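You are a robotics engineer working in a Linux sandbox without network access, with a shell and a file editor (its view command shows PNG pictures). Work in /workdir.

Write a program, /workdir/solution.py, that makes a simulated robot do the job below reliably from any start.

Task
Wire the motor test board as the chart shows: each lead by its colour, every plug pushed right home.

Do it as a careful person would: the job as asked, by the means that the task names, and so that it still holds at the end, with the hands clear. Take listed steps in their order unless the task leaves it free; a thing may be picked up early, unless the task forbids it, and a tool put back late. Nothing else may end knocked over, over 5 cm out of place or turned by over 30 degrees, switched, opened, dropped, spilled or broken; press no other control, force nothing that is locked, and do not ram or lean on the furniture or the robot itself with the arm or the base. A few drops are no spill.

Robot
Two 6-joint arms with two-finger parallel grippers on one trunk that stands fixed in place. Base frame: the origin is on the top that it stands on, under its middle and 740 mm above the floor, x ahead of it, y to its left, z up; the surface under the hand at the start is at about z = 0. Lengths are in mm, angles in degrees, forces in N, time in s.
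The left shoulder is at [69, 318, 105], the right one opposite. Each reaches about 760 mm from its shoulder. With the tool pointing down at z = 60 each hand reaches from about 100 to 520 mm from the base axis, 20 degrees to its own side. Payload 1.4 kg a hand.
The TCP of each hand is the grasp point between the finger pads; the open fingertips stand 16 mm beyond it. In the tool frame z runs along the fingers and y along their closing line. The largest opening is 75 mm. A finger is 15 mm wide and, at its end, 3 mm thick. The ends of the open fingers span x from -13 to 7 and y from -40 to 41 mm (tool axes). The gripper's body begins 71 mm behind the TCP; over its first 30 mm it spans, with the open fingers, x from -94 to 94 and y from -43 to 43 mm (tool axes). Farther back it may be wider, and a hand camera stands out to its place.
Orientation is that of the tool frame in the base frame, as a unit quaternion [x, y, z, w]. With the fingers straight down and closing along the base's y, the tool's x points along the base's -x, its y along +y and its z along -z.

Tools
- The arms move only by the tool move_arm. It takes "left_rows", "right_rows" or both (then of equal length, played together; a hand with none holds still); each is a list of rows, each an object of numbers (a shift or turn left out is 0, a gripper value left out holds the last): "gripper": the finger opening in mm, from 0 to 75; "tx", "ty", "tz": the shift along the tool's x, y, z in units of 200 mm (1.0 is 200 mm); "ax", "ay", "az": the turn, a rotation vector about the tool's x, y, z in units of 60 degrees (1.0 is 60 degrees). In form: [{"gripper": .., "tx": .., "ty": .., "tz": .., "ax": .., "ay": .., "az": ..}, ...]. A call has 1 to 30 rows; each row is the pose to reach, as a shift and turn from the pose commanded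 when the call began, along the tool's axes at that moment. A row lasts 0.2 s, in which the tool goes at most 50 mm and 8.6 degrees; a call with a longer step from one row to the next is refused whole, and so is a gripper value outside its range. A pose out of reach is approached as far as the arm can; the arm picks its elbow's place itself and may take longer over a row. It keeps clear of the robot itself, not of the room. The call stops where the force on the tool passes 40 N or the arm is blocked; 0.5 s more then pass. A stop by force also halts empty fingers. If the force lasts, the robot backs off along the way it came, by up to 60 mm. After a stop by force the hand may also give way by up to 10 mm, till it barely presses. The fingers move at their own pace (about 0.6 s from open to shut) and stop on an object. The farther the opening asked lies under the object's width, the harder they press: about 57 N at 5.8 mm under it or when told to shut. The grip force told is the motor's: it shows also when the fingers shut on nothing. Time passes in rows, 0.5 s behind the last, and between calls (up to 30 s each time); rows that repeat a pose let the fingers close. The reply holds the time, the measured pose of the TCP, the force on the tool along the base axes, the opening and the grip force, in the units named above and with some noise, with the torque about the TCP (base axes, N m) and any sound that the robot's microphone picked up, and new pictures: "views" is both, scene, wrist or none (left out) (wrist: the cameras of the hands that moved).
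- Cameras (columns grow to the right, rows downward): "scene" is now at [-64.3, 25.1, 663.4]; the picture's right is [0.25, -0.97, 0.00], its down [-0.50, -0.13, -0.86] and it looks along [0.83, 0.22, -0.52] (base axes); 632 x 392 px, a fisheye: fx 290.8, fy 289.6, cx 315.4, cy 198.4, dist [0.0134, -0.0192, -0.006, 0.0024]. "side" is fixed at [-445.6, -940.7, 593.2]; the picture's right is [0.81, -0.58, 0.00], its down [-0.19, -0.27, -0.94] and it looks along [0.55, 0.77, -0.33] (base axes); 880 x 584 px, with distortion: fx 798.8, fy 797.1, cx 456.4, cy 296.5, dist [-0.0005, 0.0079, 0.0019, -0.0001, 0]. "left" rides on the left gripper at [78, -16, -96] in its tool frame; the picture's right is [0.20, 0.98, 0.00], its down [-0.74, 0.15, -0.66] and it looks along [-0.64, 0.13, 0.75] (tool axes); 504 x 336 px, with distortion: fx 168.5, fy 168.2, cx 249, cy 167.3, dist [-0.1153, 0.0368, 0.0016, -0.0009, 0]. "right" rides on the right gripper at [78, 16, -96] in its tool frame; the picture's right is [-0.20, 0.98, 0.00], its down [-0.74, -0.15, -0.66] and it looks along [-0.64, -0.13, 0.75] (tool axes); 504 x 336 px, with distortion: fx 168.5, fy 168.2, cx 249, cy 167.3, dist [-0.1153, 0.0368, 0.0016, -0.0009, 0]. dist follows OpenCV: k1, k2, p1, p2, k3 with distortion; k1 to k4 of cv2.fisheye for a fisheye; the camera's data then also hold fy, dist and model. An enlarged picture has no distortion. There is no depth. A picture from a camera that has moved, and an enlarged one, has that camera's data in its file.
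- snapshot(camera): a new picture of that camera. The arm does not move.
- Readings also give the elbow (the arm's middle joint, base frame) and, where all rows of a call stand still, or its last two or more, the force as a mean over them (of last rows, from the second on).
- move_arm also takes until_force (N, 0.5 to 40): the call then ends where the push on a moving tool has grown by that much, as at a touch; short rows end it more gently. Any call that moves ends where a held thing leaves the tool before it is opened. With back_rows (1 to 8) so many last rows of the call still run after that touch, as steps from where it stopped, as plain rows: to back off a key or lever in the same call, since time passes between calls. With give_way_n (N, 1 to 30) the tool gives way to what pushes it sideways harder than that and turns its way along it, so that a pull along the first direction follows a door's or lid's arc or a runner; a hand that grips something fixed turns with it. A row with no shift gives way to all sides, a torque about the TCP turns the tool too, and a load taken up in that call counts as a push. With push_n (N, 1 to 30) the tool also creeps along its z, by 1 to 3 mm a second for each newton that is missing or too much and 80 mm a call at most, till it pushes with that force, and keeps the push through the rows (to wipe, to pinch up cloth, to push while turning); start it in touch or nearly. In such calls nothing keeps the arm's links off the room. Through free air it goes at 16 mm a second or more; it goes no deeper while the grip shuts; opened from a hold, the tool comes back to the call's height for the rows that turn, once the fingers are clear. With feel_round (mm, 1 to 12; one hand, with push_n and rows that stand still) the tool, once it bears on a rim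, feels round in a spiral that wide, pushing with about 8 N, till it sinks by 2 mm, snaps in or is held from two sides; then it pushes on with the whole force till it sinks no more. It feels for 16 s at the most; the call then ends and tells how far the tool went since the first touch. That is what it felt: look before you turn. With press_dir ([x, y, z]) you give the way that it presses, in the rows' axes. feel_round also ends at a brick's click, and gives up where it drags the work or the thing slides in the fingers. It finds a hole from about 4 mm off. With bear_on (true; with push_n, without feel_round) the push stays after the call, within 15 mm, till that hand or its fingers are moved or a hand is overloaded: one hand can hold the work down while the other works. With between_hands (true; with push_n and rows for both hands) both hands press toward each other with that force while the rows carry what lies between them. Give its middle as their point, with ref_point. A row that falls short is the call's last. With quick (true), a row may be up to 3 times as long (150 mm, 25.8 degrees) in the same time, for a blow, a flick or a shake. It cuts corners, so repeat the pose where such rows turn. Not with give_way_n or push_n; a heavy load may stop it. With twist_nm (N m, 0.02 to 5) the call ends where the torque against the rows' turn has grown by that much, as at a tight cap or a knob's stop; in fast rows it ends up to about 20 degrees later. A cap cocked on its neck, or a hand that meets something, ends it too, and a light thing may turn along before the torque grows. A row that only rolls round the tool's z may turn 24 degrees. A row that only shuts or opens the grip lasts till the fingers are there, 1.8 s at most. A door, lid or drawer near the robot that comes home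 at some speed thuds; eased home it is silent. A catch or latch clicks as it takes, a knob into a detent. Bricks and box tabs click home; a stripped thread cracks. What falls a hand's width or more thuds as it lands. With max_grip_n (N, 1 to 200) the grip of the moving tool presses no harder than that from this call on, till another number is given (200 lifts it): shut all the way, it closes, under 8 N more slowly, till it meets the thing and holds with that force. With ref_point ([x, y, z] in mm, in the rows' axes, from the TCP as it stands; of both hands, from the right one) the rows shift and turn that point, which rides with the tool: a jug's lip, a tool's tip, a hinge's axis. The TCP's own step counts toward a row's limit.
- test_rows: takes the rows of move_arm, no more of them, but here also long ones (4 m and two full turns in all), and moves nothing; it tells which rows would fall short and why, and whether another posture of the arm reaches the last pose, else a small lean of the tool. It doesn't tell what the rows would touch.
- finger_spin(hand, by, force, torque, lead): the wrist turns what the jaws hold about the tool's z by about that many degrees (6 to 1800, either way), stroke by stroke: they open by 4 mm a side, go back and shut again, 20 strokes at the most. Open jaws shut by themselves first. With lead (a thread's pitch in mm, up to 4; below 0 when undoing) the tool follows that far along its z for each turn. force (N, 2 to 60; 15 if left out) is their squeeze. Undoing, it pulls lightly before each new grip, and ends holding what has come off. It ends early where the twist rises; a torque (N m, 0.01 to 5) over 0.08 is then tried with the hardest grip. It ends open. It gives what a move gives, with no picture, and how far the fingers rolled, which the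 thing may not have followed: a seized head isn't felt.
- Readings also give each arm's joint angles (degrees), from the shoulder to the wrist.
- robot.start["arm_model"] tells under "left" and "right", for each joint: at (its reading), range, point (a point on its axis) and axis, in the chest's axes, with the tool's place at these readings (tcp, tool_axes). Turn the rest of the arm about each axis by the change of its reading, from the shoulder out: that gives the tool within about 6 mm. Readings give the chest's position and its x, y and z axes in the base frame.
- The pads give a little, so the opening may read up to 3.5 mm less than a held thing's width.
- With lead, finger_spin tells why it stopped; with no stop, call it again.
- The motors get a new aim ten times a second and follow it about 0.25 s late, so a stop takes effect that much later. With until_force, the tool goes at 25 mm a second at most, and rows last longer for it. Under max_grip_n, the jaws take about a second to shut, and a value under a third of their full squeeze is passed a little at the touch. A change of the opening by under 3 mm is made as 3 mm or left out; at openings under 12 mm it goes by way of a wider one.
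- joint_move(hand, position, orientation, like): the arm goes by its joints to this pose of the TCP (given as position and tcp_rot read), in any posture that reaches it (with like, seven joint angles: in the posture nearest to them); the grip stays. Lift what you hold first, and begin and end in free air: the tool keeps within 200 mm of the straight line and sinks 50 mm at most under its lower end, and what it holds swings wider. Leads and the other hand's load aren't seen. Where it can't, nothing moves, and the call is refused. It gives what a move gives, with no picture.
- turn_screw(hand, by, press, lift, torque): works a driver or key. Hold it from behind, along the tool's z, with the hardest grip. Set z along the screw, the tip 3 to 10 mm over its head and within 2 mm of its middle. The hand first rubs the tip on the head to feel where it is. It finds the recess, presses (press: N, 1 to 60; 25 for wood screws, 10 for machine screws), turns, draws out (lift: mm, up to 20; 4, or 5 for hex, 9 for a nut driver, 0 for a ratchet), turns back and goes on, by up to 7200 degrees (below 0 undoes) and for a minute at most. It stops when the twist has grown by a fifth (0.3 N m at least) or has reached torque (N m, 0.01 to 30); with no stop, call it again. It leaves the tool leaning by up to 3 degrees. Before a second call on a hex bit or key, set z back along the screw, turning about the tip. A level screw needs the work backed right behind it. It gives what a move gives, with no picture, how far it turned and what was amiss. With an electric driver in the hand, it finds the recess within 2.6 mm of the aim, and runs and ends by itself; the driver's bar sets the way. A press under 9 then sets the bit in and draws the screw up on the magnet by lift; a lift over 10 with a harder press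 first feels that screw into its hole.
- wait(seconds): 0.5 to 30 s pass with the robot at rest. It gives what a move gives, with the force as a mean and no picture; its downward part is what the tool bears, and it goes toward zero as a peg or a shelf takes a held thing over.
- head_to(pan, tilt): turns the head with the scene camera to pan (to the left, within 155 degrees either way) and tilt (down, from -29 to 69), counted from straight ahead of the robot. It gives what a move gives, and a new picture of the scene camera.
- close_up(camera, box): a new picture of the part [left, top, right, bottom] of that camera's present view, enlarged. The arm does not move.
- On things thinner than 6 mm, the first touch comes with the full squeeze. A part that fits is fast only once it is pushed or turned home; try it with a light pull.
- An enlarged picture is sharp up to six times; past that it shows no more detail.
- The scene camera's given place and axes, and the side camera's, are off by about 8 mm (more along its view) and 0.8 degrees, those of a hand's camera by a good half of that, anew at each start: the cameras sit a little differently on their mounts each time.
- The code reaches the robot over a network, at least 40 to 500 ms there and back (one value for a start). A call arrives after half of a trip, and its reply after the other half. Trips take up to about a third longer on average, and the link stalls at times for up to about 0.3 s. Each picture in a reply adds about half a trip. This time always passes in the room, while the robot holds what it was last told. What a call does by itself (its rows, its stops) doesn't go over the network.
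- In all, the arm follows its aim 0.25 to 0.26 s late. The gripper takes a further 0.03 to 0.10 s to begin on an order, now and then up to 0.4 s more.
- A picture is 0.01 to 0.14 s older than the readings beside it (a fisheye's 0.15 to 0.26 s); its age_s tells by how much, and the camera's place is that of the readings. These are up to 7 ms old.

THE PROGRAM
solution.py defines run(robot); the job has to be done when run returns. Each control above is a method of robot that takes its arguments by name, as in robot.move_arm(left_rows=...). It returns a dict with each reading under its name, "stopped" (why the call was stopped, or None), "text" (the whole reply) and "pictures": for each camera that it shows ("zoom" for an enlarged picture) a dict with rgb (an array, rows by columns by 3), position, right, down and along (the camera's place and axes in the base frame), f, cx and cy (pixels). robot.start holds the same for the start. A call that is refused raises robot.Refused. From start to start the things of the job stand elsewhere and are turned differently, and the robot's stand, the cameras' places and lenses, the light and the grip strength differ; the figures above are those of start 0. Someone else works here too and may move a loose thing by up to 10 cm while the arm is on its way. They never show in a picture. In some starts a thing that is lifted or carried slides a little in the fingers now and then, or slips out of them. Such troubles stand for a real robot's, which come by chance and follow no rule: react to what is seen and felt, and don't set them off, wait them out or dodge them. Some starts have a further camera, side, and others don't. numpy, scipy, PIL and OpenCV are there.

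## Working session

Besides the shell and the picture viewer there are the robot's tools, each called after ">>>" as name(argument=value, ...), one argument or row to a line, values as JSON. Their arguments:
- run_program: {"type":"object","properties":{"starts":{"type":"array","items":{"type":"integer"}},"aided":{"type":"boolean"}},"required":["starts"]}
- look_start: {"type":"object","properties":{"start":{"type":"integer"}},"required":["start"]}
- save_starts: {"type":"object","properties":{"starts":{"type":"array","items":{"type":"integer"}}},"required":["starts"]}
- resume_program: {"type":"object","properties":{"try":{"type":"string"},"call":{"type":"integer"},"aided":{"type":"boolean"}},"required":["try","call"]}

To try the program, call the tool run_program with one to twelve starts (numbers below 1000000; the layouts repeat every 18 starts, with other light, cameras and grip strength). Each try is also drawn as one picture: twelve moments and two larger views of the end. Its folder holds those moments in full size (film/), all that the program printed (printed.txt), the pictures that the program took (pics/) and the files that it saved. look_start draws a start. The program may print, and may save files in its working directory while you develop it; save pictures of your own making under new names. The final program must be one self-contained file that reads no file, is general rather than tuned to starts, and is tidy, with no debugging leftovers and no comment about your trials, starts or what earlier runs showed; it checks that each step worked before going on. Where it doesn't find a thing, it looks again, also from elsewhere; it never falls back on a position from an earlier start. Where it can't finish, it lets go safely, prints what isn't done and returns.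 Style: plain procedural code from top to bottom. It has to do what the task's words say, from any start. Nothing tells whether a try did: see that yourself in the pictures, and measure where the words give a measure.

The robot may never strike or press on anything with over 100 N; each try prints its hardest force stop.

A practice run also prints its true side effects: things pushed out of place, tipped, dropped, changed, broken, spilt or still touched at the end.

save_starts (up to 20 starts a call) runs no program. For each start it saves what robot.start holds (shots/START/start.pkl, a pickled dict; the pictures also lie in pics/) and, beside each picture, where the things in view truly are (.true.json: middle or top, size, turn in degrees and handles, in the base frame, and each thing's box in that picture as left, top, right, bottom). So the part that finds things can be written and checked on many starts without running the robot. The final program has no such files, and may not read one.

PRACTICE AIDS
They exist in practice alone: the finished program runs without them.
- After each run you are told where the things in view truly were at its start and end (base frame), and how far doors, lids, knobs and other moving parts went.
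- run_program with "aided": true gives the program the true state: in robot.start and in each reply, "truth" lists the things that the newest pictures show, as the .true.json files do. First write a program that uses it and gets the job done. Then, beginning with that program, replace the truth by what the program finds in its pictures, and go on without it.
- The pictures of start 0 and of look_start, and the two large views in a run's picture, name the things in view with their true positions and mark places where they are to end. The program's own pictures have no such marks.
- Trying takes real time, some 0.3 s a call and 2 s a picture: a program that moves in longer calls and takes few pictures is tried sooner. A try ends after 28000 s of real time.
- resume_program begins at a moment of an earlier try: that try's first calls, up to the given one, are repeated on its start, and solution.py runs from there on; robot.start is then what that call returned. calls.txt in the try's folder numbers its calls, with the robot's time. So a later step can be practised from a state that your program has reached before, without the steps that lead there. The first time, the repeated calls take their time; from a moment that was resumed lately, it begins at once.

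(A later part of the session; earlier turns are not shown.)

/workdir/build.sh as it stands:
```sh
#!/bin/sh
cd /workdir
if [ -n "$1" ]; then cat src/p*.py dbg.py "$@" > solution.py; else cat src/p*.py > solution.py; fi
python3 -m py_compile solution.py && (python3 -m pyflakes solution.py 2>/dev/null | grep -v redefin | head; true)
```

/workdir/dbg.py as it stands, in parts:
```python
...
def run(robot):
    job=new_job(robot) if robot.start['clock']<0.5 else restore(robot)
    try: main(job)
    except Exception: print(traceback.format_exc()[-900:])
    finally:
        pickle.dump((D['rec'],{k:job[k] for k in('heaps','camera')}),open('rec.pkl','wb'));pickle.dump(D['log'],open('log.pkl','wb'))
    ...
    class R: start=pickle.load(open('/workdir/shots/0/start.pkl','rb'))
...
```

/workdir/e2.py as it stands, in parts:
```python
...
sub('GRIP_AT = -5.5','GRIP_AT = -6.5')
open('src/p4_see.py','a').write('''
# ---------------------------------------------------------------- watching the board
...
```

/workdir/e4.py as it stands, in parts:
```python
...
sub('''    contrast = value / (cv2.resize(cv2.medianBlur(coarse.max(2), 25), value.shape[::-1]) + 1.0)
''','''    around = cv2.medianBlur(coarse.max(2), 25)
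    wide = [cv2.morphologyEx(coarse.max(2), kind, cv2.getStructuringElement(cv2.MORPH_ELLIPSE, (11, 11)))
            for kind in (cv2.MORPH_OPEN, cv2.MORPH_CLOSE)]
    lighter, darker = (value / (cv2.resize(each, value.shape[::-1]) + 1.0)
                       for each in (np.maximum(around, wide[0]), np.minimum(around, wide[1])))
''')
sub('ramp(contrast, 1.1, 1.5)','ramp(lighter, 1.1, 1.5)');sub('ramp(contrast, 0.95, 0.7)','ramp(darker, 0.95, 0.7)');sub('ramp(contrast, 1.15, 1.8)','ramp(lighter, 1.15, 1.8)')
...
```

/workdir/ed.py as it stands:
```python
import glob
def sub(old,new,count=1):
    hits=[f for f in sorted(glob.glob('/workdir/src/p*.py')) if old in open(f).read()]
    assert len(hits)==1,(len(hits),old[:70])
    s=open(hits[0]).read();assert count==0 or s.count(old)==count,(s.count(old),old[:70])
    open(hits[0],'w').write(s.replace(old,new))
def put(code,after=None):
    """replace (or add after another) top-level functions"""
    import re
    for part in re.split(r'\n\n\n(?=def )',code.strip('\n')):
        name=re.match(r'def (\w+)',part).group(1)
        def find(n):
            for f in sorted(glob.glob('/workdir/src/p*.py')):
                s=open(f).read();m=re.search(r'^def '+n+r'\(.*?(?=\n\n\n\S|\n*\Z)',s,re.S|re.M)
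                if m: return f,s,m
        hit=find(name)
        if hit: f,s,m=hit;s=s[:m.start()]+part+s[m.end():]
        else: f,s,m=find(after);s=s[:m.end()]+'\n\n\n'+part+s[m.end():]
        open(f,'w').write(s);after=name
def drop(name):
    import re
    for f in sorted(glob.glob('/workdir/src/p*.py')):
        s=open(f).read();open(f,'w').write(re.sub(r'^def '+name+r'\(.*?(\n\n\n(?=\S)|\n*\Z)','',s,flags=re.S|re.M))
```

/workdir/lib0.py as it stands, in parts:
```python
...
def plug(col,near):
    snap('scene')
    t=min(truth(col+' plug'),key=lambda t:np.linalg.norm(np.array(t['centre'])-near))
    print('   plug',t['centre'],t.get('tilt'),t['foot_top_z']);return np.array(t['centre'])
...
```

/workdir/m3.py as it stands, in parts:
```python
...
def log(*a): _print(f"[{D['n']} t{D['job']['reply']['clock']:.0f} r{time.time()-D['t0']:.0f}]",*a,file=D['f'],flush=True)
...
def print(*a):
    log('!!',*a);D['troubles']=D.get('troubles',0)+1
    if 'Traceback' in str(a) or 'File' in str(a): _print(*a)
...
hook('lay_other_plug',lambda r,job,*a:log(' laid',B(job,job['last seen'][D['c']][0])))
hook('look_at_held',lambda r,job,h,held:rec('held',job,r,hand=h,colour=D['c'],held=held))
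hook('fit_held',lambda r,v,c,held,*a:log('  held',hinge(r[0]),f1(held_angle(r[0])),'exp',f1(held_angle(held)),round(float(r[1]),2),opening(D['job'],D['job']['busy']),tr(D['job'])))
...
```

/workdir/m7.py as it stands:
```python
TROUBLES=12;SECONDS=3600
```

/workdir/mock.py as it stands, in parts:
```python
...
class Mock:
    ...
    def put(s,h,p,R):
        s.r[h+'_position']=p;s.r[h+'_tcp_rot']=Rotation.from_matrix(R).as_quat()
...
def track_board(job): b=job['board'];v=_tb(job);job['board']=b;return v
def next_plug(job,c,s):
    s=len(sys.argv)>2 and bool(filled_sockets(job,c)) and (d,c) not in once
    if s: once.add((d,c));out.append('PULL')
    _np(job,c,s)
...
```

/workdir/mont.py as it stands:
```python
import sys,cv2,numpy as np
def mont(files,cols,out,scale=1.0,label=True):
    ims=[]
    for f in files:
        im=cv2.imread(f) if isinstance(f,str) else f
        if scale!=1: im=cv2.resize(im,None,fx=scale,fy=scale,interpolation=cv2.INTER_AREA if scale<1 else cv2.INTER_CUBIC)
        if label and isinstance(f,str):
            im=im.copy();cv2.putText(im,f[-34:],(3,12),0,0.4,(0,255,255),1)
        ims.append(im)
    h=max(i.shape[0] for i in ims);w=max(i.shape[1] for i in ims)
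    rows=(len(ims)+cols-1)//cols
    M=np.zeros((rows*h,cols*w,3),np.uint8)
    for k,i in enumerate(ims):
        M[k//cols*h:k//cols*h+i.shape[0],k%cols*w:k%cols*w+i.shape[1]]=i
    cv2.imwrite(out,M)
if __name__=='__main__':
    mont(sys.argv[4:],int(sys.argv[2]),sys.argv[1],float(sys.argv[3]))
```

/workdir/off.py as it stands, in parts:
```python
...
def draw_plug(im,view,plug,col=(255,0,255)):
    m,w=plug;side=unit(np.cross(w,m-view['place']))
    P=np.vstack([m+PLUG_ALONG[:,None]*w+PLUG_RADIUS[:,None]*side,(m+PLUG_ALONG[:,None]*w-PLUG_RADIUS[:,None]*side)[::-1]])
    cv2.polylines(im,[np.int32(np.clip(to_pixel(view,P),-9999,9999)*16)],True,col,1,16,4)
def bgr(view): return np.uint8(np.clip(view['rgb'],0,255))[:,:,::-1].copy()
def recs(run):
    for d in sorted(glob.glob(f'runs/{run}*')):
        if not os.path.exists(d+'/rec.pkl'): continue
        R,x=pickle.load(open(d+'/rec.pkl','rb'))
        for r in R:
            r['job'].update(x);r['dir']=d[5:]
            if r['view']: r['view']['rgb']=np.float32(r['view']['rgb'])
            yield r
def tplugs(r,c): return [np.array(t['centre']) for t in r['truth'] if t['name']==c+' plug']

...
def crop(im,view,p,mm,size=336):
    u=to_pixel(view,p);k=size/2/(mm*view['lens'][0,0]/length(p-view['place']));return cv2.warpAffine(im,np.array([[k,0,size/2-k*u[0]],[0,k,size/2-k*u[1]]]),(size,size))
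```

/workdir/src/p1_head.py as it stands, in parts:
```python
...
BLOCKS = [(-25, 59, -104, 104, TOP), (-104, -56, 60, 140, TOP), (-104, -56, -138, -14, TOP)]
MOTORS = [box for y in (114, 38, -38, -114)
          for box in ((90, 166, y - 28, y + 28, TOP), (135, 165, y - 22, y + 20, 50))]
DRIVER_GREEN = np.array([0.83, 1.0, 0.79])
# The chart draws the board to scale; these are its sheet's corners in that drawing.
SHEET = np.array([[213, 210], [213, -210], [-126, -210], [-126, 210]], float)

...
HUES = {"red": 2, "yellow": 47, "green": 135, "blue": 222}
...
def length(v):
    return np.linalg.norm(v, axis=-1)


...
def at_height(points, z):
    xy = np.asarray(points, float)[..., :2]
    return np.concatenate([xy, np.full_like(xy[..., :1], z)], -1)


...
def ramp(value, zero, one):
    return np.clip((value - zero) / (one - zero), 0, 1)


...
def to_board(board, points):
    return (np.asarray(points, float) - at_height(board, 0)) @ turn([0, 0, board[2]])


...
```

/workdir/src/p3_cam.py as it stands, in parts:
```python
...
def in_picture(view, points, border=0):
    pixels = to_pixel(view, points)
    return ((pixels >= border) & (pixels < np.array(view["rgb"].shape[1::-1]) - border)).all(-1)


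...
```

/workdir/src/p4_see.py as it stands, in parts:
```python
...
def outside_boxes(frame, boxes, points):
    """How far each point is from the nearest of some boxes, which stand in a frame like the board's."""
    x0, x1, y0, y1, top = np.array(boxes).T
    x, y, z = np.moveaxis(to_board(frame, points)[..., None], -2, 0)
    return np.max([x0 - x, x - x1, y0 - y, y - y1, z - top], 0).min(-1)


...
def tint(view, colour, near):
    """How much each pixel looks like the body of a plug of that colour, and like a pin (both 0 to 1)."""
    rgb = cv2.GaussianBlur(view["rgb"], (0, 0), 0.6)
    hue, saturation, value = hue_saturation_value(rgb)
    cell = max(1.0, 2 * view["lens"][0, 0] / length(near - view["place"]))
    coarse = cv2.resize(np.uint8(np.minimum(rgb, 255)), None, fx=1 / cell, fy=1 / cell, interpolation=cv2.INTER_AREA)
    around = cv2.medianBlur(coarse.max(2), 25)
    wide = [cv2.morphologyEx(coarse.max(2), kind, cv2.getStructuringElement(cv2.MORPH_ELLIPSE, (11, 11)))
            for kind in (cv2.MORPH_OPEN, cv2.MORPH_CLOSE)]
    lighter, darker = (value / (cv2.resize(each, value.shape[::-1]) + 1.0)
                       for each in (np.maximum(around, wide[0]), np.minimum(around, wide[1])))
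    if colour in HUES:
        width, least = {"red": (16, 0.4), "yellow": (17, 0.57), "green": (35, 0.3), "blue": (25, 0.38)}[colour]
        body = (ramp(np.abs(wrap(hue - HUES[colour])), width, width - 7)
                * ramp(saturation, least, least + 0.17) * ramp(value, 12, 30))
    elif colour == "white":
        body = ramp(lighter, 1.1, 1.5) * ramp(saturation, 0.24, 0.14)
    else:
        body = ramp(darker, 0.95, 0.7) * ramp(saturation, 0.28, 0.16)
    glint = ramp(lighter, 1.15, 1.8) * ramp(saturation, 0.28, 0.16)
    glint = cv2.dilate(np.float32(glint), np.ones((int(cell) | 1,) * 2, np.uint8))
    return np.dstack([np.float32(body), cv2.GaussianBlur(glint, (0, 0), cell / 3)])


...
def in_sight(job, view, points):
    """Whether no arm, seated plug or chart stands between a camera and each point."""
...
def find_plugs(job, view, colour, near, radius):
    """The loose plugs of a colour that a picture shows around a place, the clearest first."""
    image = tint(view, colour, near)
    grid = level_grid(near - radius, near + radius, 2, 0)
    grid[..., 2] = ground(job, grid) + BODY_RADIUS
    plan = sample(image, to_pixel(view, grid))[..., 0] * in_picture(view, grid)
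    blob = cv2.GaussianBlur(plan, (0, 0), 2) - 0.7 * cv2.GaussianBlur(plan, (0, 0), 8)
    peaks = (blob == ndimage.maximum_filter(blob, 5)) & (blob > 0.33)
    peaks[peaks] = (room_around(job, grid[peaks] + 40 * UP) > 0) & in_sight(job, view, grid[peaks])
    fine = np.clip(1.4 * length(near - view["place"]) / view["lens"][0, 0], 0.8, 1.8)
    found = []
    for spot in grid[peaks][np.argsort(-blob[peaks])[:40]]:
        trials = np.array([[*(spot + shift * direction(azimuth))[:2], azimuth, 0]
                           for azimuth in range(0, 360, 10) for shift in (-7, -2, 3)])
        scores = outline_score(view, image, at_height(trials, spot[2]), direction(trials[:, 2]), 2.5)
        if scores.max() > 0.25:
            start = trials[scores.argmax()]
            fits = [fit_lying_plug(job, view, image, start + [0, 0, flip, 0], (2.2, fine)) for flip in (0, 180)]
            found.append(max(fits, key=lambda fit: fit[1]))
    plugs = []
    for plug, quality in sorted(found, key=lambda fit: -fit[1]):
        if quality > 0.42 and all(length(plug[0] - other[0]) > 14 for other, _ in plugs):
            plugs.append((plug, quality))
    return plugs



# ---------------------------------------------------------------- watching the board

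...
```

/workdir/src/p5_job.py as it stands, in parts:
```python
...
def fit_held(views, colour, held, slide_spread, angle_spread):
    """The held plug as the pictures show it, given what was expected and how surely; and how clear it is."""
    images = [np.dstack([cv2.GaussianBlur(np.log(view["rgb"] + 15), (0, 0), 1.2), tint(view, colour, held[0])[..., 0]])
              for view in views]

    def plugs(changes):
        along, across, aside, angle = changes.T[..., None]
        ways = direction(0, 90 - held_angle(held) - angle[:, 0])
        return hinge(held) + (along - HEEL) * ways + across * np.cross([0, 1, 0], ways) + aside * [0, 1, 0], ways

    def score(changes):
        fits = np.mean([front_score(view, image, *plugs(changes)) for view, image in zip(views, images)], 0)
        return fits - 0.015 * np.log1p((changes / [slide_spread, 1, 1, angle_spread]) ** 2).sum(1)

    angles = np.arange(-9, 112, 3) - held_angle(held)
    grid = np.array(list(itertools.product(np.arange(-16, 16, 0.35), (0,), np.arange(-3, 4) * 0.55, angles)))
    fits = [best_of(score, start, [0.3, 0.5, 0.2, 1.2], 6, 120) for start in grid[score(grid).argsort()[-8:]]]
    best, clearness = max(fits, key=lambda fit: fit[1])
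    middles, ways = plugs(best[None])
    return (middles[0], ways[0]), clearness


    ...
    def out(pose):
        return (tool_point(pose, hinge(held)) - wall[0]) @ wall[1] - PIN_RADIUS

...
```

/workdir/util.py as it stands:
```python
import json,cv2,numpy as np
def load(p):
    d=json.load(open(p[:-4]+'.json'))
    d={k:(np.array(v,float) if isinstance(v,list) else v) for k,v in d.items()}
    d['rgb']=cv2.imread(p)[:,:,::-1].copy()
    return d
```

View /workdir/v/a.png

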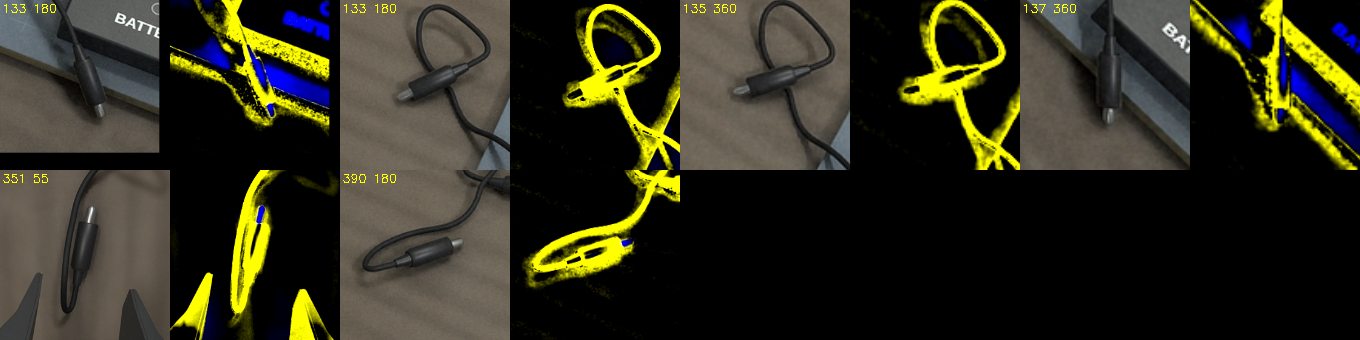

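```bash
cd /workdir && cat > t2.py <<'EOF'
from off import *
# collect black plug examples
E=[];seen=set()
for run in('022','023','024','025','026','031'):
  for r in recs(run):
    if r['kind'] not in('head','hand'): continue
    job,v,rad=r['job'],r['view'],r.get('radius')
    if rad is None: continue
    if isinstance(job['chart'],list): job['chart']=(job['board'],job['chart'][0])
    if isinstance(job['seated'],(set,list)): job['seated']=dict.fromkeys(job['seated'])
    for t in tplugs(r,'black'):
        key=(r['dir'].split('start')[1],rad,str(t//6))
        if abs(t[2]-44)>1 and t[2]<50 and length(t-r['near'])<rad and in_picture(v,t,15) and in_sight(job,v,t[None])[0] and key not in seen:
            seen.add(key);E.append((r,t))
print(len(E),[(r['dir'],r['radius']) for r,t in E])
for r,t in E: r['view']['rgb']=np.uint8(r['view']['rgb'])
pickle.dump(E,open('black.pkl','wb'))
EOF
OMP_NUM_THREADS=1 python3 t2.py
cat > t3.py <<'EOF'
from off import *
E=pickle.load(open('black.pkl','rb'));ims=[]
for r,t in E:
    if r['radius']>200: continue
    v=r['view'];rgb=cv2.GaussianBlur(np.float32(v['rgb']),(0,0),.8)+3
    c=np.log(rgb[...,0]/rgb[...,2]);m=cv2.applyColorMap(np.uint8(np.clip(128+c*300,0,255)),cv2.COLORMAP_JET)
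    ims.append(np.hstack([crop(i,v,t,45,150) for i in(bgr(v),m)]))
mont(ims[-25:],5,'v/a.png')
EOF
python3 t3.py
```

```text
38 [('023_start6', 360), ('023_start6', 360), ('023_start6', 180), ('023_start6', 180), ('023_start9', 360), ('023_start9', 360), ('026_start2', 360), ('026_start2', 360), ('026_start9', 180), ('031_start0', 360), ('031_start0', 360), ('031_start0', 180), ('031_start0', 180), ('031_start0', 55), ('031_start0', 55), ('031_start0', 180), ('031_start0', 55), ('031_start4', 360), ('031_start4', 360), ('031_start4', 180), ('031_start4', 180), ('031_start4', 55), ('031_start4', 55), ('031_start4', 180), ('031_start4', 55), ('031_start6', 55), ('031_start6', 55), ('031_start6', 180), ('031_start6', 180), ('031_start6', 360), ('031_start6', 360), ('031_start6', 55), ('031_start6', 180), ('031_start6', 180), ('031_start6', 55), ('031_start6', 180), ('031_start6', 180), ('031_start6', 55)]
```

View /workdir/v/a.png

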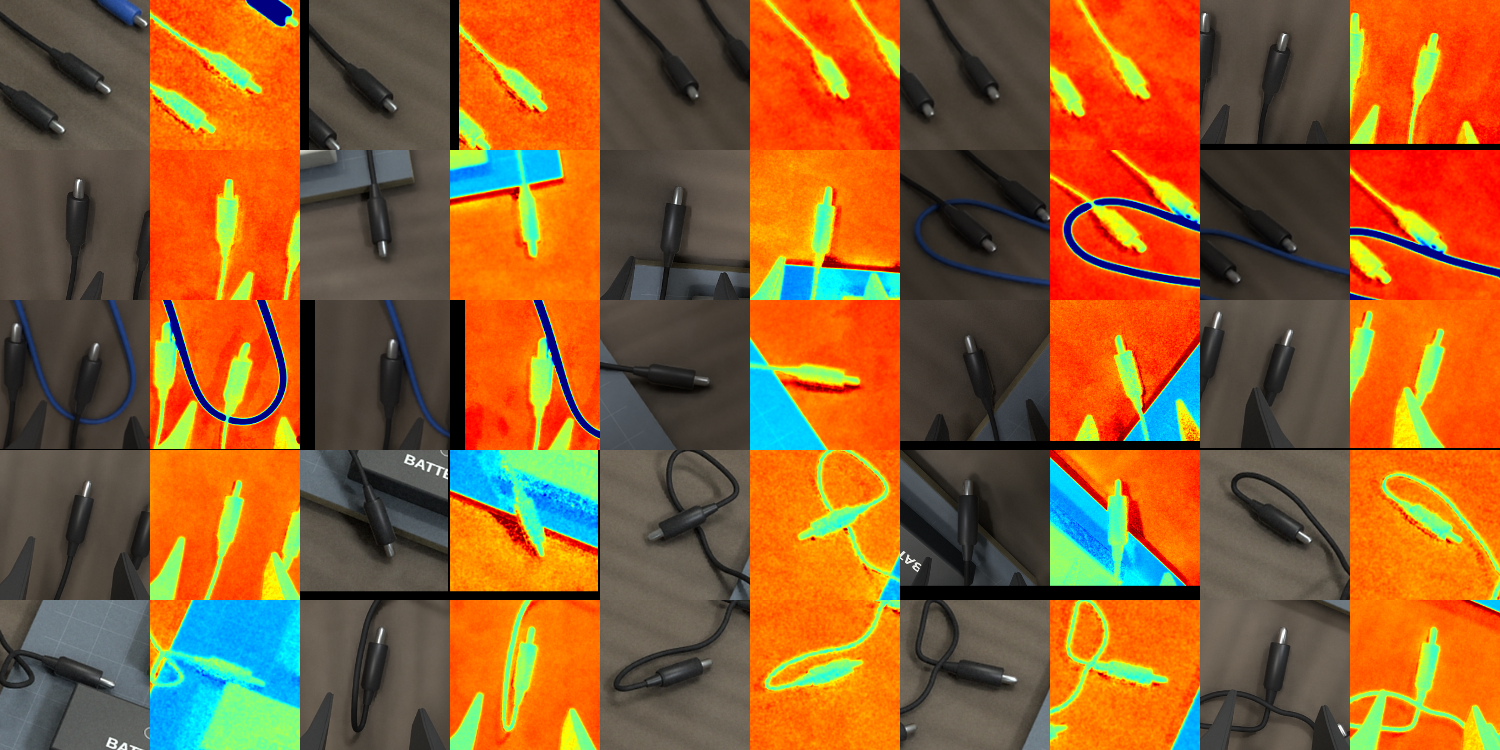

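```bash
cd /workdir && cat > e1.py <<'EOF'
from ed import *
sub('''        body = ramp(darker, 0.95, 0.7) * ramp(saturation, 0.28, 0.16)
''','''        # Black is neutral, whereas the table is brownish and the board bluish, in the shade too.
        warmth = cv2.GaussianBlur(np.log((rgb[..., 0] + 3) / (rgb[..., 2] + 3)), (0, 0), 0.6)
        warmth -= np.median(np.r_[TABLE_WARMTH, warmth[np.abs(warmth - TABLE_WARMTH) < 0.13]]) - TABLE_WARMTH
        body = ramp(np.abs(warmth - 0.02), 0.16, 0.07) * ramp(saturation, 0.3, 0.2) * ramp(lighter, 1.5, 1.1)
''')
sub('''    around = cv2.medianBlur(coarse.max(2), 25)
    wide = [cv2.morphologyEx(coarse.max(2), kind, cv2.getStructuringElement(cv2.MORPH_ELLIPSE, (11, 11)))
            for kind in (cv2.MORPH_OPEN, cv2.MORPH_CLOSE)]
    lighter, darker = (value / (cv2.resize(each, value.shape[::-1]) + 1.0)
                       for each in (np.maximum(around, wide[0]), np.minimum(around, wide[1])))
''','''    wide = cv2.morphologyEx(coarse.max(2), cv2.MORPH_OPEN, cv2.getStructuringElement(cv2.MORPH_ELLIPSE, (11, 11)))
    lighter = value / (cv2.resize(np.maximum(cv2.medianBlur(coarse.max(2), 25), wide), value.shape[::-1]) + 1.0)
''')
sub('''DRIVER_GREEN = np.array([0.83, 1.0, 0.79])
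''','''DRIVER_GREEN = np.array([0.83, 1.0, 0.79])
TABLE_WARMTH = 0.26  # log(red / blue) of the table's wood
''')
EOF
python3 e1.py
cat > t3.py <<'EOF'
from off import *
E=pickle.load(open('black.pkl','rb'));ims=[];out=[];fa=[]
for r,t in E:
    v=r['view'];v['rgb']=np.float32(v['rgb']);job=r['job']
    P=find_plugs(job,v,'black',r['near'],r['radius'])
    q=max([q for p,q in P if length(p[0]-t)<22],default=0);out.append((r['radius'],round(float(q),2)))
    fa+=[(r['radius'],round(float(q),2),to_board(job['board'],p[0]).astype(int).tolist()) for p,q in P if all(length(p[0]-t)>22 for t in tplugs(r,'black'))]
    if q<.65:
        im=bgr(v);[draw_plug(im,v,p) for p,_ in P];tm=tint(v,'black',r['near']);tm=np.uint8(np.dstack([tm[...,1],tm[...,0],tm[...,0]])*255)
        ims.append(np.hstack([crop(i,v,t,45,150) for i in(im,tm)]))
print(out);print(fa)
mont(ims[-15:],5,'v/a.png')
EOF
OMP_NUM_THREADS=1 python3 t3.py
```

```text
[(360, 0.69), (360, 0.7), (180, 0.73), (180, 0.65), (360, 0.63), (360, 0.65), (360, 0.51), (360, 0.42), (180, 0.52), (360, 0.67), (360, 0.61), (180, 0.62), (180, 0.55), (55, 0.62), (55, 0.61), (180, 0.61), (55, 0.6), (360, 0.8), (360, 0.51), (180, 0.69), (180, 0.52), (55, 0.93), (55, 0.83), (180, 0.57), (55, 0.74), (55, 0.69), (55, 0.7), (180, 0.51), (180, 0.44), (360, 0.54), (360, 0.65), (55, 0.88), (180, 0.64), (180, 0.68), (55, 0.7), (180, 0.69), (180, 0.62), (55, 0.73)]
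[(360, 0.43, [-97, 86, 36])]
```

View /workdir/v/a.png

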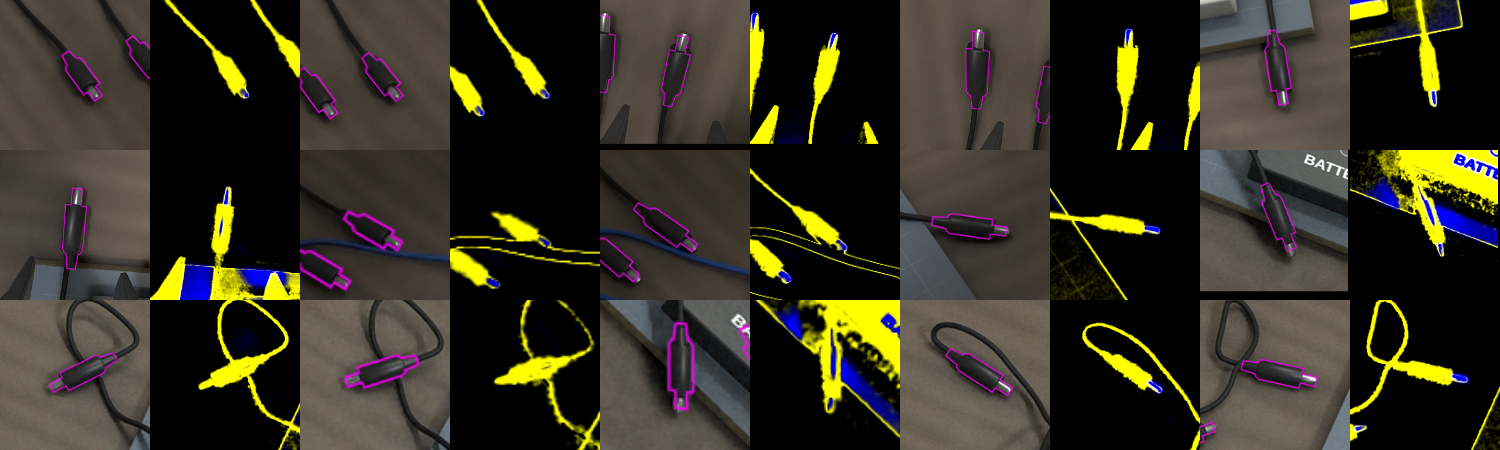

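```bash
cd /workdir && cat > t5.py <<'EOF'
import off,re
from off import *
src=open('src/p4_see.py').read();exec(re.search(r'^def find_plugs.*?(?=\n\n\n)',src,re.S|re.M).group(0).replace('0.42','0.33'),off.__dict__)
c=sys.argv[1];R=[]
for run in('026','031'):
  for r in recs(run):
    if r['kind'] not in('head','hand'): continue
    job,v,rad=r['job'],r['view'],r['radius']
    if isinstance(job['chart'],list): job['chart']=(job['board'],job['chart'][0])
    for p,q in off.find_plugs(job,v,c,r['near'],rad):
        if all(length(p[0]-t)>24 for t in tplugs(r,c)):
            R.append((q,outside_boxes(job['board'],BLOCKS+MOTORS,at_height(p[0],0)),rad,to_board(job['board'],p[0]).astype(int)[:2].tolist()))
print(c,'near',sorted([round(float(a[0]),2) for a in R if a[1]<12])[::-1][:25],sum(a[1]<12 for a in R))
print(c,'far',[(round(float(a[0]),2),a[2],*a[3]) for a in sorted(R,key=lambda a:a[0]) if a[1]>=12][:30])
EOF
(OMP_NUM_THREADS=1 python3 t5.py black > /tmp/a.txt &  OMP_NUM_THREADS=1 python3 t5.py white > /tmp/b.txt; wait); cat /tmp/a.txt /tmp/b.txt; cat theld.py
```

```text
black near [0.51, 0.5, 0.49, 0.49, 0.49, 0.48, 0.48, 0.47, 0.47, 0.46, 0.46, 0.45, 0.45, 0.45, 0.45, 0.45, 0.45, 0.44, 0.44, 0.44, 0.44, 0.44, 0.44, 0.44, 0.43] 247
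black far [(0.33, 360, -254, -281), (0.33, 360, -199, -277), (0.33, 360, -296, -144), (0.33, 360, -294, -141), (0.33, 360, 177, 252), (0.33, 360, -254, -282), (0.33, 360, -316, 377), (0.33, 360, -284, 284), (0.33, 360, -295, -141), (0.33, 360, -285, 285), (0.33, 360, -298, -140), (0.33, 360, -284, 284), (0.33, 360, -242, -144), (0.33, 360, 194, 260), (0.33, 360, -285, 284), (0.33, 360, -300, 134), (0.33, 360, -297, -141), (0.33, 360, -254, -281), (0.33, 360, -409, 273), (0.33, 360, -254, -281), (0.33, 360, 211, -332), (0.33, 360, -254, -281), (0.33, 360, 179, -461), (0.33, 360, -275, 150), (0.33, 360, -296, -144), (0.33, 360, -242, -144), (0.33, 180, 176, 249), (0.33, 360, -242, -144), (0.34, 180, 174, 267), (0.34, 180, 211, 6)]
white near [0.61, 0.6, 0.6, 0.59, 0.59, 0.58, 0.58, 0.58, 0.57, 0.57, 0.57, 0.57, 0.57, 0.56, 0.56, 0.55, 0.54, 0.54, 0.54, 0.54, 0.54, 0.54, 0.54, 0.54, 0.54] 249
white far [(0.33, 360, -119, 81), (0.33, 360, 188, 118), (0.33, 360, -119, 102), (0.33, 180, 187, 118), (0.33, 360, -117, 91), (0.33, 180, 187, 118), (0.33, 360, 187, 120), (0.33, 360, 187, 121), (0.33, 360, -117, 91), (0.33, 360, -119, 85), (0.33, 360, -117, 90), (0.34, 360, -117, 110), (0.34, 360, -119, 109), (0.34, 360, -119, 81), (0.34, 360, -120, 114), (0.34, 360, -117, 99), (0.34, 360, -119, 115), (0.34, 360, -119, 82), (0.34, 360, -119, 81), (0.35, 360, -119, 111), (0.35, 360, 235, -21), (0.35, 360, 187, 119), (0.35, 55, 136, 178), (0.35, 360, -117, 88), (0.35, 360, -119, 82), (0.35, 180, 269, -520), (0.35, 360, 188, 120), (0.35, 180, 215, -90), (0.36, 360, -119, 83), (0.36, 360, 187, 112)]
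exec(open('off.py').read())
ims=[];last=None;E=[]
for r in recs(sys.argv[1]):
    if r['kind']=='hand': last=None
    if r['kind']=='held' and (len(sys.argv)<3 or r['colour'] in sys.argv[2:]):
        j=r['job'];h=r['hand'];pose=true_pose(j,h);p=tool_point(pose,pin_end(r['held']))
        if min(length(socket_place(j['board'],n)-p) for n in SOCKETS)<14: continue
        T=[t for t in r['truth'] if t['name']==r['colour']+' plug']
        tilt=min(T,key=lambda t:length(t['centre']-pose[0]))['tilt'] if T else np.nan
        tool=np.degrees(np.arcsin(-pose[1][2,0]))
        exp=r['held'] if last is None else swung(last,held_angle(r['held']))
        f,c=fit_held([r['view']],r['colour'],exp,3,10);last=f
        e=held_angle(f)-tool-tilt;E.append(c)
        if not abs(e)<5.5 or c<.5 or len(sys.argv)>2:
            im=bgr(r['view']);draw_plug(im,r['view'],f);im=im[:260,120:400].copy()
            cv2.putText(im,f"{r['dir'][9:]}/{r['n']} {held_angle(f):.0f}/{tool+tilt:.0f} {c:.2f}",(3,18),0,.65,(0,255,255),2);cv2.putText(im,f"{hinge(f)}",(3,250),0,.65,(0,255,255),2);ims.append(im)
print(len(E),np.percentile(E,[0,10,50,100])*100);mont(ims[:28],7,'v/a.png',.6)
```

```bash
cd /workdir && sed -i 's/for a in sorted(R,key=lambda a:a\[0\]) if a\[1\]>=12\]\[:30\]/for a in sorted(R,key=lambda a:-a[0]) if a[1]>=12 and a[0]<(.66 if c=="white" else 9)][:36]/' t5.py && (OMP_NUM_THREADS=1 python3 t5.py black > /tmp/a.txt &  OMP_NUM_THREADS=1 python3 t5.py white > /tmp/b.txt; wait); tail -n1 /tmp/a.txt /tmp/b.txt; OMP_NUM_THREADS=1 python3 theld.py 031 black
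```

```text
==> /tmp/a.txt <==
black far [(0.46, 360, 293, -445), (0.44, 360, 124, 429), (0.44, 360, 124, 431), (0.44, 360, 124, 430), (0.43, 360, 125, 428), (0.41, 360, 151, 427), (0.41, 360, 151, 427), (0.4, 360, 152, 426), (0.4, 360, 154, 425), (0.39, 180, 281, -437), (0.39, 360, 165, 154), (0.38, 360, -228, 285), (0.38, 360, -231, 282), (0.38, 55, -117, -110), (0.38, 360, 320, 591), (0.38, 360, -231, 282), (0.38, 360, 207, 254), (0.38, 360, -245, 140), (0.38, 360, 200, -337), (0.38, 360, -228, 285), (0.38, 360, -228, 285), (0.38, 360, -228, 285), (0.38, 360, -243, 133), (0.38, 360, -228, 285), (0.37, 360, -231, 282), (0.37, 360, -231, 283), (0.37, 360, 365, -519), (0.37, 360, -229, 285), (0.37, 360, -231, 282), (0.37, 360, -231, 283), (0.37, 360, -242, 133), (0.37, 360, -231, 283), (0.37, 360, -231, 282), (0.37, 360, -229, 285), (0.37, 360, -242, 133), (0.37, 360, -409, 274)]

==> /tmp/b.txt <==
white far [(0.63, 360, -120, 93), (0.62, 360, -120, 93), (0.59, 360, -122, 98), (0.57, 360, 189, 119), (0.55, 360, -120, 93), (0.54, 360, 272, -451), (0.54, 360, 279, -456), (0.52, 360, -118, 95), (0.52, 360, 25, 239), (0.5, 360, 188, 120), (0.5, 360, -45, -665), (0.5, 360, -119, 93), (0.49, 360, 324, -448), (0.49, 180, -119, 101), (0.49, 360, 223, 26), (0.49, 360, 224, 24), (0.48, 360, -118, 95), (0.48, 360, -118, 95), (0.48, 180, -120, 92), (0.48, 360, 228, 36), (0.48, 360, 174, -568), (0.48, 360, 188, 120), (0.48, 360, -121, 85), (0.48, 360, -121, 84), (0.47, 360, 323, -449), (0.47, 360, -118, 95), (0.47, 360, 246, -497), (0.46, 360, 223, 26), (0.46, 180, -118, 94), (0.46, 360, -121, 99), (0.46, 360, 287, -497), (0.46, 360, 324, -441), (0.46, 360, 189, 119), (0.45, 360, 324, -441), (0.45, 360, 252, -508), (0.45, 360, 206, -614)]
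21 [39.6 46.1 52.  72.8]
```

View /workdir/v/a.png

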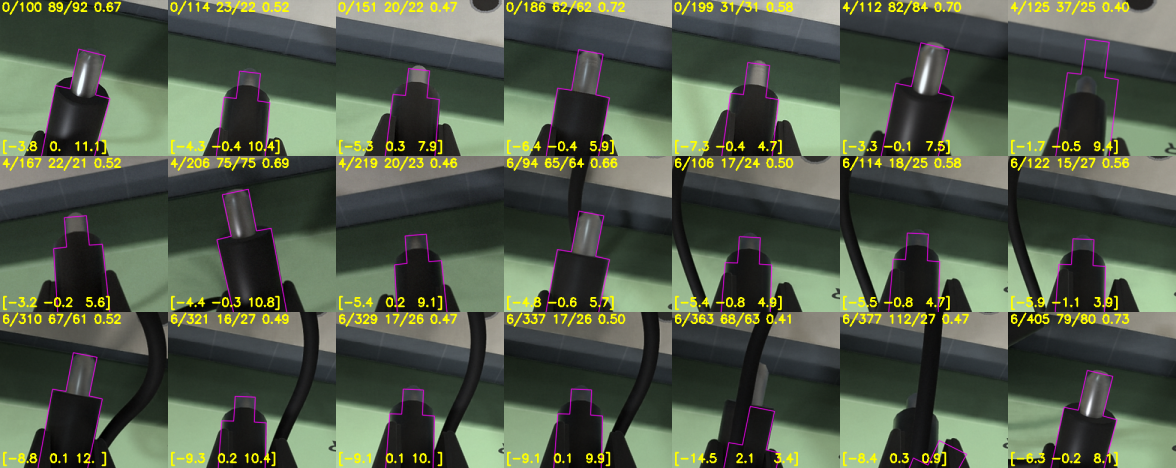

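```bash
cd /workdir && cat > e1.py <<'EOF'
from ed import *
put('''
def held_image(view, colour, held):
    """The three colours of a close picture of a held plug, and its tint."""
    light, body = cv2.GaussianBlur(np.log(view["rgb"] + 15), (0, 0), 1.2), tint(view, colour, held[0])[..., 0]
    if colour == "black":  # a pin in the shade is as neutral as the body, but not as dark
        body *= ramp(light[..., 1] - np.percentile(light[..., 1], 2), 0.65, 0.35)
    return np.dstack([light, body])
''',after='look_at_held')
sub('''    images = [np.dstack([cv2.GaussianBlur(np.log(view["rgb"] + 15), (0, 0), 1.2), tint(view, colour, held[0])[..., 0]])
              for view in views]
''','''    images = [held_image(view, colour, held) for view in views]
''')
sub('''        if quality > 0.42 and all(''','''        # Edges and lettering can look like a black or white plug.
        doubtful = colour not in HUES and outside_boxes(job["board"], BLOCKS + MOTORS, at_height(plug[0], 0)) < 12
        least = (0.52 if colour == "white" else 0.4) + 0.11 * doubtful
        if quality > least and all(''')
sub('''    return plugs



''','''    return plugs


''')
EOF
python3 e1.py;  OMP_NUM_THREADS=1 python3 theld.py 031 black; ./build.sh m3.py m7.py; sed -i 's/^def next_plug(job,c,s):/def inspect(job): [park(job,h) for h in HANDS]\ndef next_plug(job,c,s):/' mock.py; OMP_NUM_THREADS=1 python3 mock.py 031_start0
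```

```text
21 [43.2 45.6 55.4 71.3]
031_start0 [322.6 201.6  -0.1] 12 991 cpu 29 | yellow l91 lay[ 27 159] l64 | green r66 put[-100 -320] l66 lay[  28 -159] l66 | blue l94 lay[ 84 260] l66 | white r66 put[-100 -320] l66 lay[  41 -244] l66 | black l91 lay[-183 -208] l66 | red l84 lay[-118  232] l65
```

View /workdir/v/a.png

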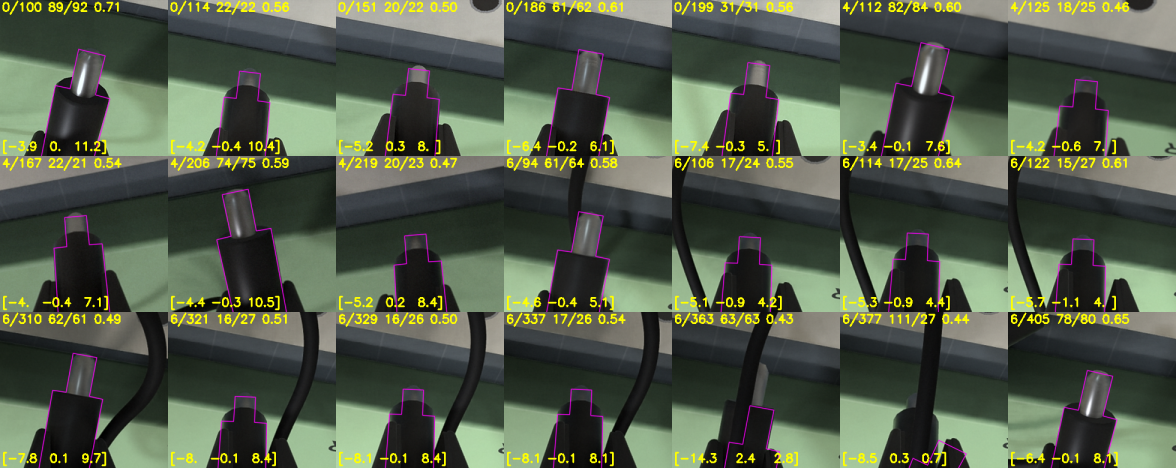

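>>> run_program(
  starts=[13,6,8,1],
  aided=true,
)

```text
start 13: the program ran to its end; ended at 112 s after 74 calls; force stops 0; side effects: none; picture: runs/033_start13/film.png
truly, at the start (base frame, mm): red lead middle [156.0, 825.0, 3.0]; red plug middle [138.0, 743.0, 6.0], turned -178.0 degrees; red plug middle [178.0, 744.0, 6.0], turned -12.0 degrees; black lead middle [222.0, 787.0, 3.0]; black plug middle [244.0, 705.0, 6.0], turned 22.0 degrees; black plug middle [280.0, 725.0, 6.0], turned 26.0 degrees; blue lead middle [432.0, 708.0, 3.0]; blue plug middle [421.0, 625.0, 6.0], turned 6.0 degrees; blue plug middle [462.0, 629.0, 6.0], turned -173.0 degrees; yellow lead middle [556.0, 798.0, 3.0]; yellow plug middle [500.0, 735.0, 6.0], turned -27.0 degrees; yellow plug middle [537.0, 716.0, 6.0], turned 154.0 degrees; green lead middle [408.0, -209.0, 3.0]; green plug middle [368.0, -135.0, 6.0], turned -165.0 degrees; green plug middle [408.0, -125.0, 6.0], turned 14.0 degrees; white lead middle [519.0, -250.0, 3.0]
truly, at the end (base frame, mm): red lead middle [156.0, 825.0, 3.0]; red plug middle [138.0, 743.0, 6.0], turned -178.0 degrees; red plug middle [178.0, 744.0, 6.0], turned -12.0 degrees; black lead middle [222.0, 787.0, 3.0]; black plug middle [244.0, 705.0, 6.0], turned 22.0 degrees; black plug middle [280.0, 725.0, 6.0], turned 26.0 degrees; blue lead middle [432.0, 708.0, 3.0]; blue plug middle [421.0, 625.0, 6.0], turned 6.0 degrees; blue plug middle [462.0, 629.0, 6.0], turned -173.0 degrees; yellow lead middle [556.0, 798.0, 3.0]; yellow plug middle [500.0, 735.0, 6.0], turned -27.0 degrees; yellow plug middle [537.0, 716.0, 6.0], turned 154.0 degrees; green lead middle [408.0, -209.0, 3.0]; green plug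 middle [368.0, -135.0, 6.0], turned -165.0 degrees; green plug middle [408.0, -125.0, 6.0], turned 14.0 degrees; white lead middle [519.0, -250.0, 3.0]
             ~~~~^^^^^^^
  File "solution.py", line 1656, in wire
    inspect(job)
    ~~~~~~~^^^^^
  File "solution.py", line 1084, in inspect
    view, image = track_board(job)
                  ~~~~~~~~~~~^^^^^
  File "solution.py", line 1762, in g
    if after: after(r,*a,**k)
              ~~~~~^^^^^^^^^^
  File "solution.py", line 1779, in <lambda>
    hook('track_board',lambda r,job:(D['b'] is job['board'] or log('  board moved',job['board']-D['b']),rec('board',job,r)),lambda job:D.update(b=job['board']))
                                                                                                        ~~~^^^^^^^^^^^^^^^
  File "solution.py", line 1734, in rec
    if view is not None: view=dict(view,rgb=np.uint8(np.clip(view['rgb']+.5,0,255)))
                                                             ~~~~^^^^^^^
TypeError: tuple indices must be integers or slices, not str

start 6: the program ran to its end; ended at 120 s after 73 calls; force stops 0; side effects: none; picture: runs/033_start6/film.png
truly, at the start (base frame, mm): red lead middle [220.0, 514.0, 3.0]; red plug middle [183.0, 438.0, 6.0], turned -13.0 degrees; red plug middle [224.0, 430.0, 6.0], turned 168.0 degrees; black lead middle [384.0, 409.0, 3.0]; black plug middle [357.0, 329.0, 6.0], turned -5.0 degrees; black plug middle [399.0, 325.0, 6.0], turned 176.0 degrees; blue lead middle [464.0, 413.0, 3.0]; blue plug middle [458.0, 338.0, 6.0], turned -7.0 degrees; blue plug middle [500.0, 333.0, 6.0], turned 173.0 degrees; yellow lead middle [485.0, 550.0, 3.0]; yellow plug middle [451.0, 473.0, 6.0], turned 97.0 degrees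; yellow plug middle [493.0, 466.0, 6.0], turned 172.0 degrees; green lead middle [435.0, -514.0, 3.0]; green plug middle [408.0, -434.0, 6.0], turned -175.0 degrees; green plug middle [450.0, -430.0, 6.0], turned 4.0 degrees; white lead middle [602.0, -539.0, 3.0]
truly, at the end (base frame, mm): red lead middle [220.0, 514.0, 3.0]; red plug middle [183.0, 438.0, 6.0], turned -13.0 degrees; red plug middle [224.0, 430.0, 6.0], turned 168.0 degrees; black lead middle [384.0, 409.0, 3.0]; black plug middle [357.0, 329.0, 6.0], turned -5.0 degrees; black plug middle [399.0, 325.0, 6.0], turned 176.0 degrees; blue lead middle [464.0, 413.0, 3.0]; blue plug middle [458.0, 338.0, 6.0], turned -7.0 degrees; blue plug middle [500.0, 333.0, 6.0], turned 173.0 degrees; yellow lead middle [485.0, 550.0, 3.0]; yellow plug middle [451.0, 473.0, 6.0], turned 97.0 degrees; yellow plug middle [493.0, 466.0, 6.0], turned 172.0 degrees; green lead middle [435.0, -514.0, 3.0]; green plug middle [408.0, -434.0, 6.0], turned -175.0 degrees; green plug middle [450.0, -430.0, 6.0], turned 4.0 degrees; white lead middle [602.0, -539.0, 3.0]
             ~~~~^^^^^^^
  File "solution.py", line 1656, in wire
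    inspect(job)
    ~~~~~~~^^^^^
  File "solution.py", line 1084, in inspect
    view, image = track_board(job)
                  ~~~~~~~~~~~^^^^^
  File "solution.py", line 1762, in g
    if after: after(r,*a,**k)
              ~~~~~^^^^^^^^^^
  File "solution.py", line 1779, in <lambda>
    hook('track_board',lambda r,job:(D['b'] is job['board'] or log('  board moved',job['board']-D['b']),rec('board',job,r)),lambda job:D.update(b=job['board']))
                                                                                                        ~~~^^^^^^^^^^^^^^^
  File "solution.py", line 1734, in rec
    if view is not None: view=dict(view,rgb=np.uint8(np.clip(view['rgb']+.5,0,255)))
                                                             ~~~~^^^^^^^
TypeError: tuple indices must be integers or slices, not str

start 8: the program ran to its end; ended at 102 s after 73 calls; force stops 0; side effects: none; picture: runs/033_start8/film.png
truly, at the start (base frame, mm): red lead middle [198.0, 600.0, 3.0]; red plug middle [148.0, 531.0, 6.0], turned -22.0 degrees; red plug middle [187.0, 516.0, 6.0], turned 159.0 degrees; black lead middle [396.0, 502.0, 3.0]; black plug middle [333.0, 446.0, 6.0], turned -34.0 degrees; black plug middle [368.0, 423.0, 6.0], turned 147.0 degrees; blue lead middle [543.0, 522.0, 3.0]; blue plug middle [494.0, 453.0, 6.0], turned -22.0 degrees; blue plug middle [533.0, 438.0, 6.0], turned 159.0 degrees; yellow lead middle [508.0, 610.0, 3.0]; yellow plug middle [454.0, 546.0, 6.0], turned -26.0 degrees; yellow plug middle [492.0, 527.0, 6.0], turned 155.0 degrees; green lead middle [404.0, -451.0, 4.0]; green plug middle [427.0, -371.0, 7.0], turned -99.0 degrees; green plug middle [466.0, -392.0, 6.0], turned 149.0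 degrees; white lead middle [419.0, -383.0, 3.0]
truly, at the end (base frame, mm): red lead middle [198.0, 600.0, 3.0]; red plug middle [148.0, 531.0, 6.0], turned -22.0 degrees; red plug middle [187.0, 516.0, 6.0], turned 159.0 degrees; black lead middle [396.0, 502.0, 3.0]; black plug middle [333.0, 446.0, 6.0], turned -34.0 degrees; black plug middle [368.0, 423.0, 6.0], turned 147.0 degrees; blue lead middle [543.0, 522.0, 3.0]; blue plug middle [494.0, 453.0, 6.0], turned -22.0 degrees; blue plug middle [533.0, 438.0, 6.0], turned 159.0 degrees; yellow lead middle [508.0, 610.0, 3.0]; yellow plug middle [454.0, 546.0, 6.0], turned -26.0 degrees; yellow plug middle [492.0, 527.0, 6.0], turned 155.0 degrees; green lead middle [404.0, -451.0, 4.0]; green plug middle [427.0, -371.0, 7.0], turned -99.0 degrees; green plug middle [466.0, -392.0, 6.0], turned 149.0 degrees; white lead middle [419.0, -383.0, 3.0]
             ~~~~^^^^^^^
  File "solution.py", line 1656, in wire
    inspect(job)
    ~~~~~~~^^^^^
  File "solution.py", line 1084, in inspect
    view, image = track_board(job)
                  ~~~~~~~~~~~^^^^^
  File "solution.py", line 1762, in g
    if after: after(r,*a,**k)
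              ~~~~~^^^^^^^^^^
  File "solution.py", line 1779, in <lambda>
    hook('track_board',lambda r,job:(D['b'] is job['board'] or log('  board moved',job['board']-D['b']),rec('board',job,r)),lambda job:D.update(b=job['board']))
                                                                                                        ~~~^^^^^^^^^^^^^^^
  File "solution.py", line 1734, in rec
    if view is not None: view=dict(view,rgb=np.uint8(np.clip(view['rgb']+.5,0,255)))
                                                             ~~~~^^^^^^^
TypeError: tuple indices must be integers or slices, not str

start 1: the program ran to its end; ended at 106 s after 73 calls; force stops 0; side effects: none; picture: runs/033_start1/film.png
truly, at the start (base frame, mm): red lead middle [21.0, 741.0, 3.0]; red plug middle [48.0, 661.0, 6.0], turned 32.0 degrees; red plug middle [83.0, 684.0, 6.0], turned -147.0 degrees; black lead middle [271.0, 739.0, 3.0]; black plug middle [241.0, 660.0, 6.0], turned -7.0 degrees; black plug middle [283.0, 655.0, 6.0], turned 175.0 degrees; blue lead middle [354.0, 688.0, 3.0]; blue plug middle [352.0, 603.0, 6.0], turned 12.0 degrees; blue plug middle [393.0, 613.0, 6.0], turned -167.0 degrees; yellow lead middle [489.0, 766.0, 3.0]; yellow plug middle [452.0, 690.0, 6.0], turned -13.0 degrees; yellow plug middle [493.0, 682.0, 6.0], turned 168.0 degrees; green lead middle [352.0, -252.0, 3.0]; green plug middle [336.0, -169.0, 6.0], turned 177.0 degrees; green plug middle [378.0, -172.0, 6.0], turned -4.0 degrees; white lead middle [612.0, -326.0, 3.0]
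truly, at the end (base frame, mm): red lead middle [21.0, 741.0, 3.0]; red plug middle [48.0, 661.0, 6.0], turned 32.0 degrees; red plug middle [83.0, 684.0, 6.0], turned -147.0 degrees; black lead middle [271.0, 739.0, 3.0]; black plug middle [241.0, 660.0, 6.0], turned -7.0 degrees; black plug middle [283.0, 655.0, 6.0], turned 175.0 degrees; blue lead middle [354.0, 688.0, 3.0]; blue plug middle [352.0, 603.0, 6.0], turned 12.0 degrees; blue plug middle [393.0, 613.0, 6.0], turned -167.0 degrees; yellow lead middle [489.0, 766.0, 3.0]; yellow plug middle [452.0, 690.0, 6.0], turned -13.0 degrees; yellow plug middle [493.0, 682.0, 6.0], turned 168.0 degrees; green lead middle [352.0, -252.0, 3.0]; green plug middle [336.0, -169.0, 6.0], turned 177.0 degrees; green plug middle [378.0, -172.0, 6.0], turned -4.0 degrees; white lead middle [612.0, -326.0, 3.0]
             ~~~~^^^^^^^
  File "solution.py", line 1656, in wire
    inspect(job)
    ~~~~~~~^^^^^
  File "solution.py", line 1084, in inspect
    view, image = track_board(job)
                  ~~~~~~~~~~~^^^^^
  File "solution.py", line 1762, in g
    if after: after(r,*a,**k)
              ~~~~~^^^^^^^^^^
  File "solution.py", line 1779, in <lambda>
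    hook('track_board',lambda r,job:(D['b'] is job['board'] or log('  board moved',job['board']-D['b']),rec('board',job,r)),lambda job:D.update(b=job['board']))
                                                                                                        ~~~^^^^^^^^^^^^^^^
  File "solution.py", line 1734, in rec
    if view is not None: view=dict(view,rgb=np.uint8(np.clip(view['rgb']+.5,0,255)))
                                                             ~~~~^^^^^^^
TypeError: tuple indices must be integers or slices, not str
```

```bash
cd /workdir && sed -i "s/rec('board',job,r))/rec('board',job,r[0]))/" m3.py && sed -i 's/format_exc()\[-900:\]/format_exc()[-500:]/' dbg.py && ./build.sh m3.py m7.py && grep -h -v anchor runs/033*/log.txt | grep -v '^ ' | cut -c1-200 | grep -v Type
```

```text
[63 t95 r86] cal 0.55 [293.2 191.7   1.2] ['left', 'right'] [1, 6, 6]
[73 t105 r101] !!              ~~~~^^^^^^^

[64 t101 r89] cal 0.89 [273.8 308.6   1.7] ['left', 'right'] [1, 6, 6]
[74 t111 r104] !!              ~~~~^^^^^^^

[63 t108 r93] cal 0.5 [323.4 -68.1   0.8] ['left', 'right'] [1, 6, 6]
[73 t119 r107] !!              ~~~~^^^^^^^

[63 t93 r85] cal 0.56 [315.4  49.1  -6.1] ['left', 'right'] [1, 6, 6]
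[73 t102 r99] !!              ~~~~^^^^^^^
```

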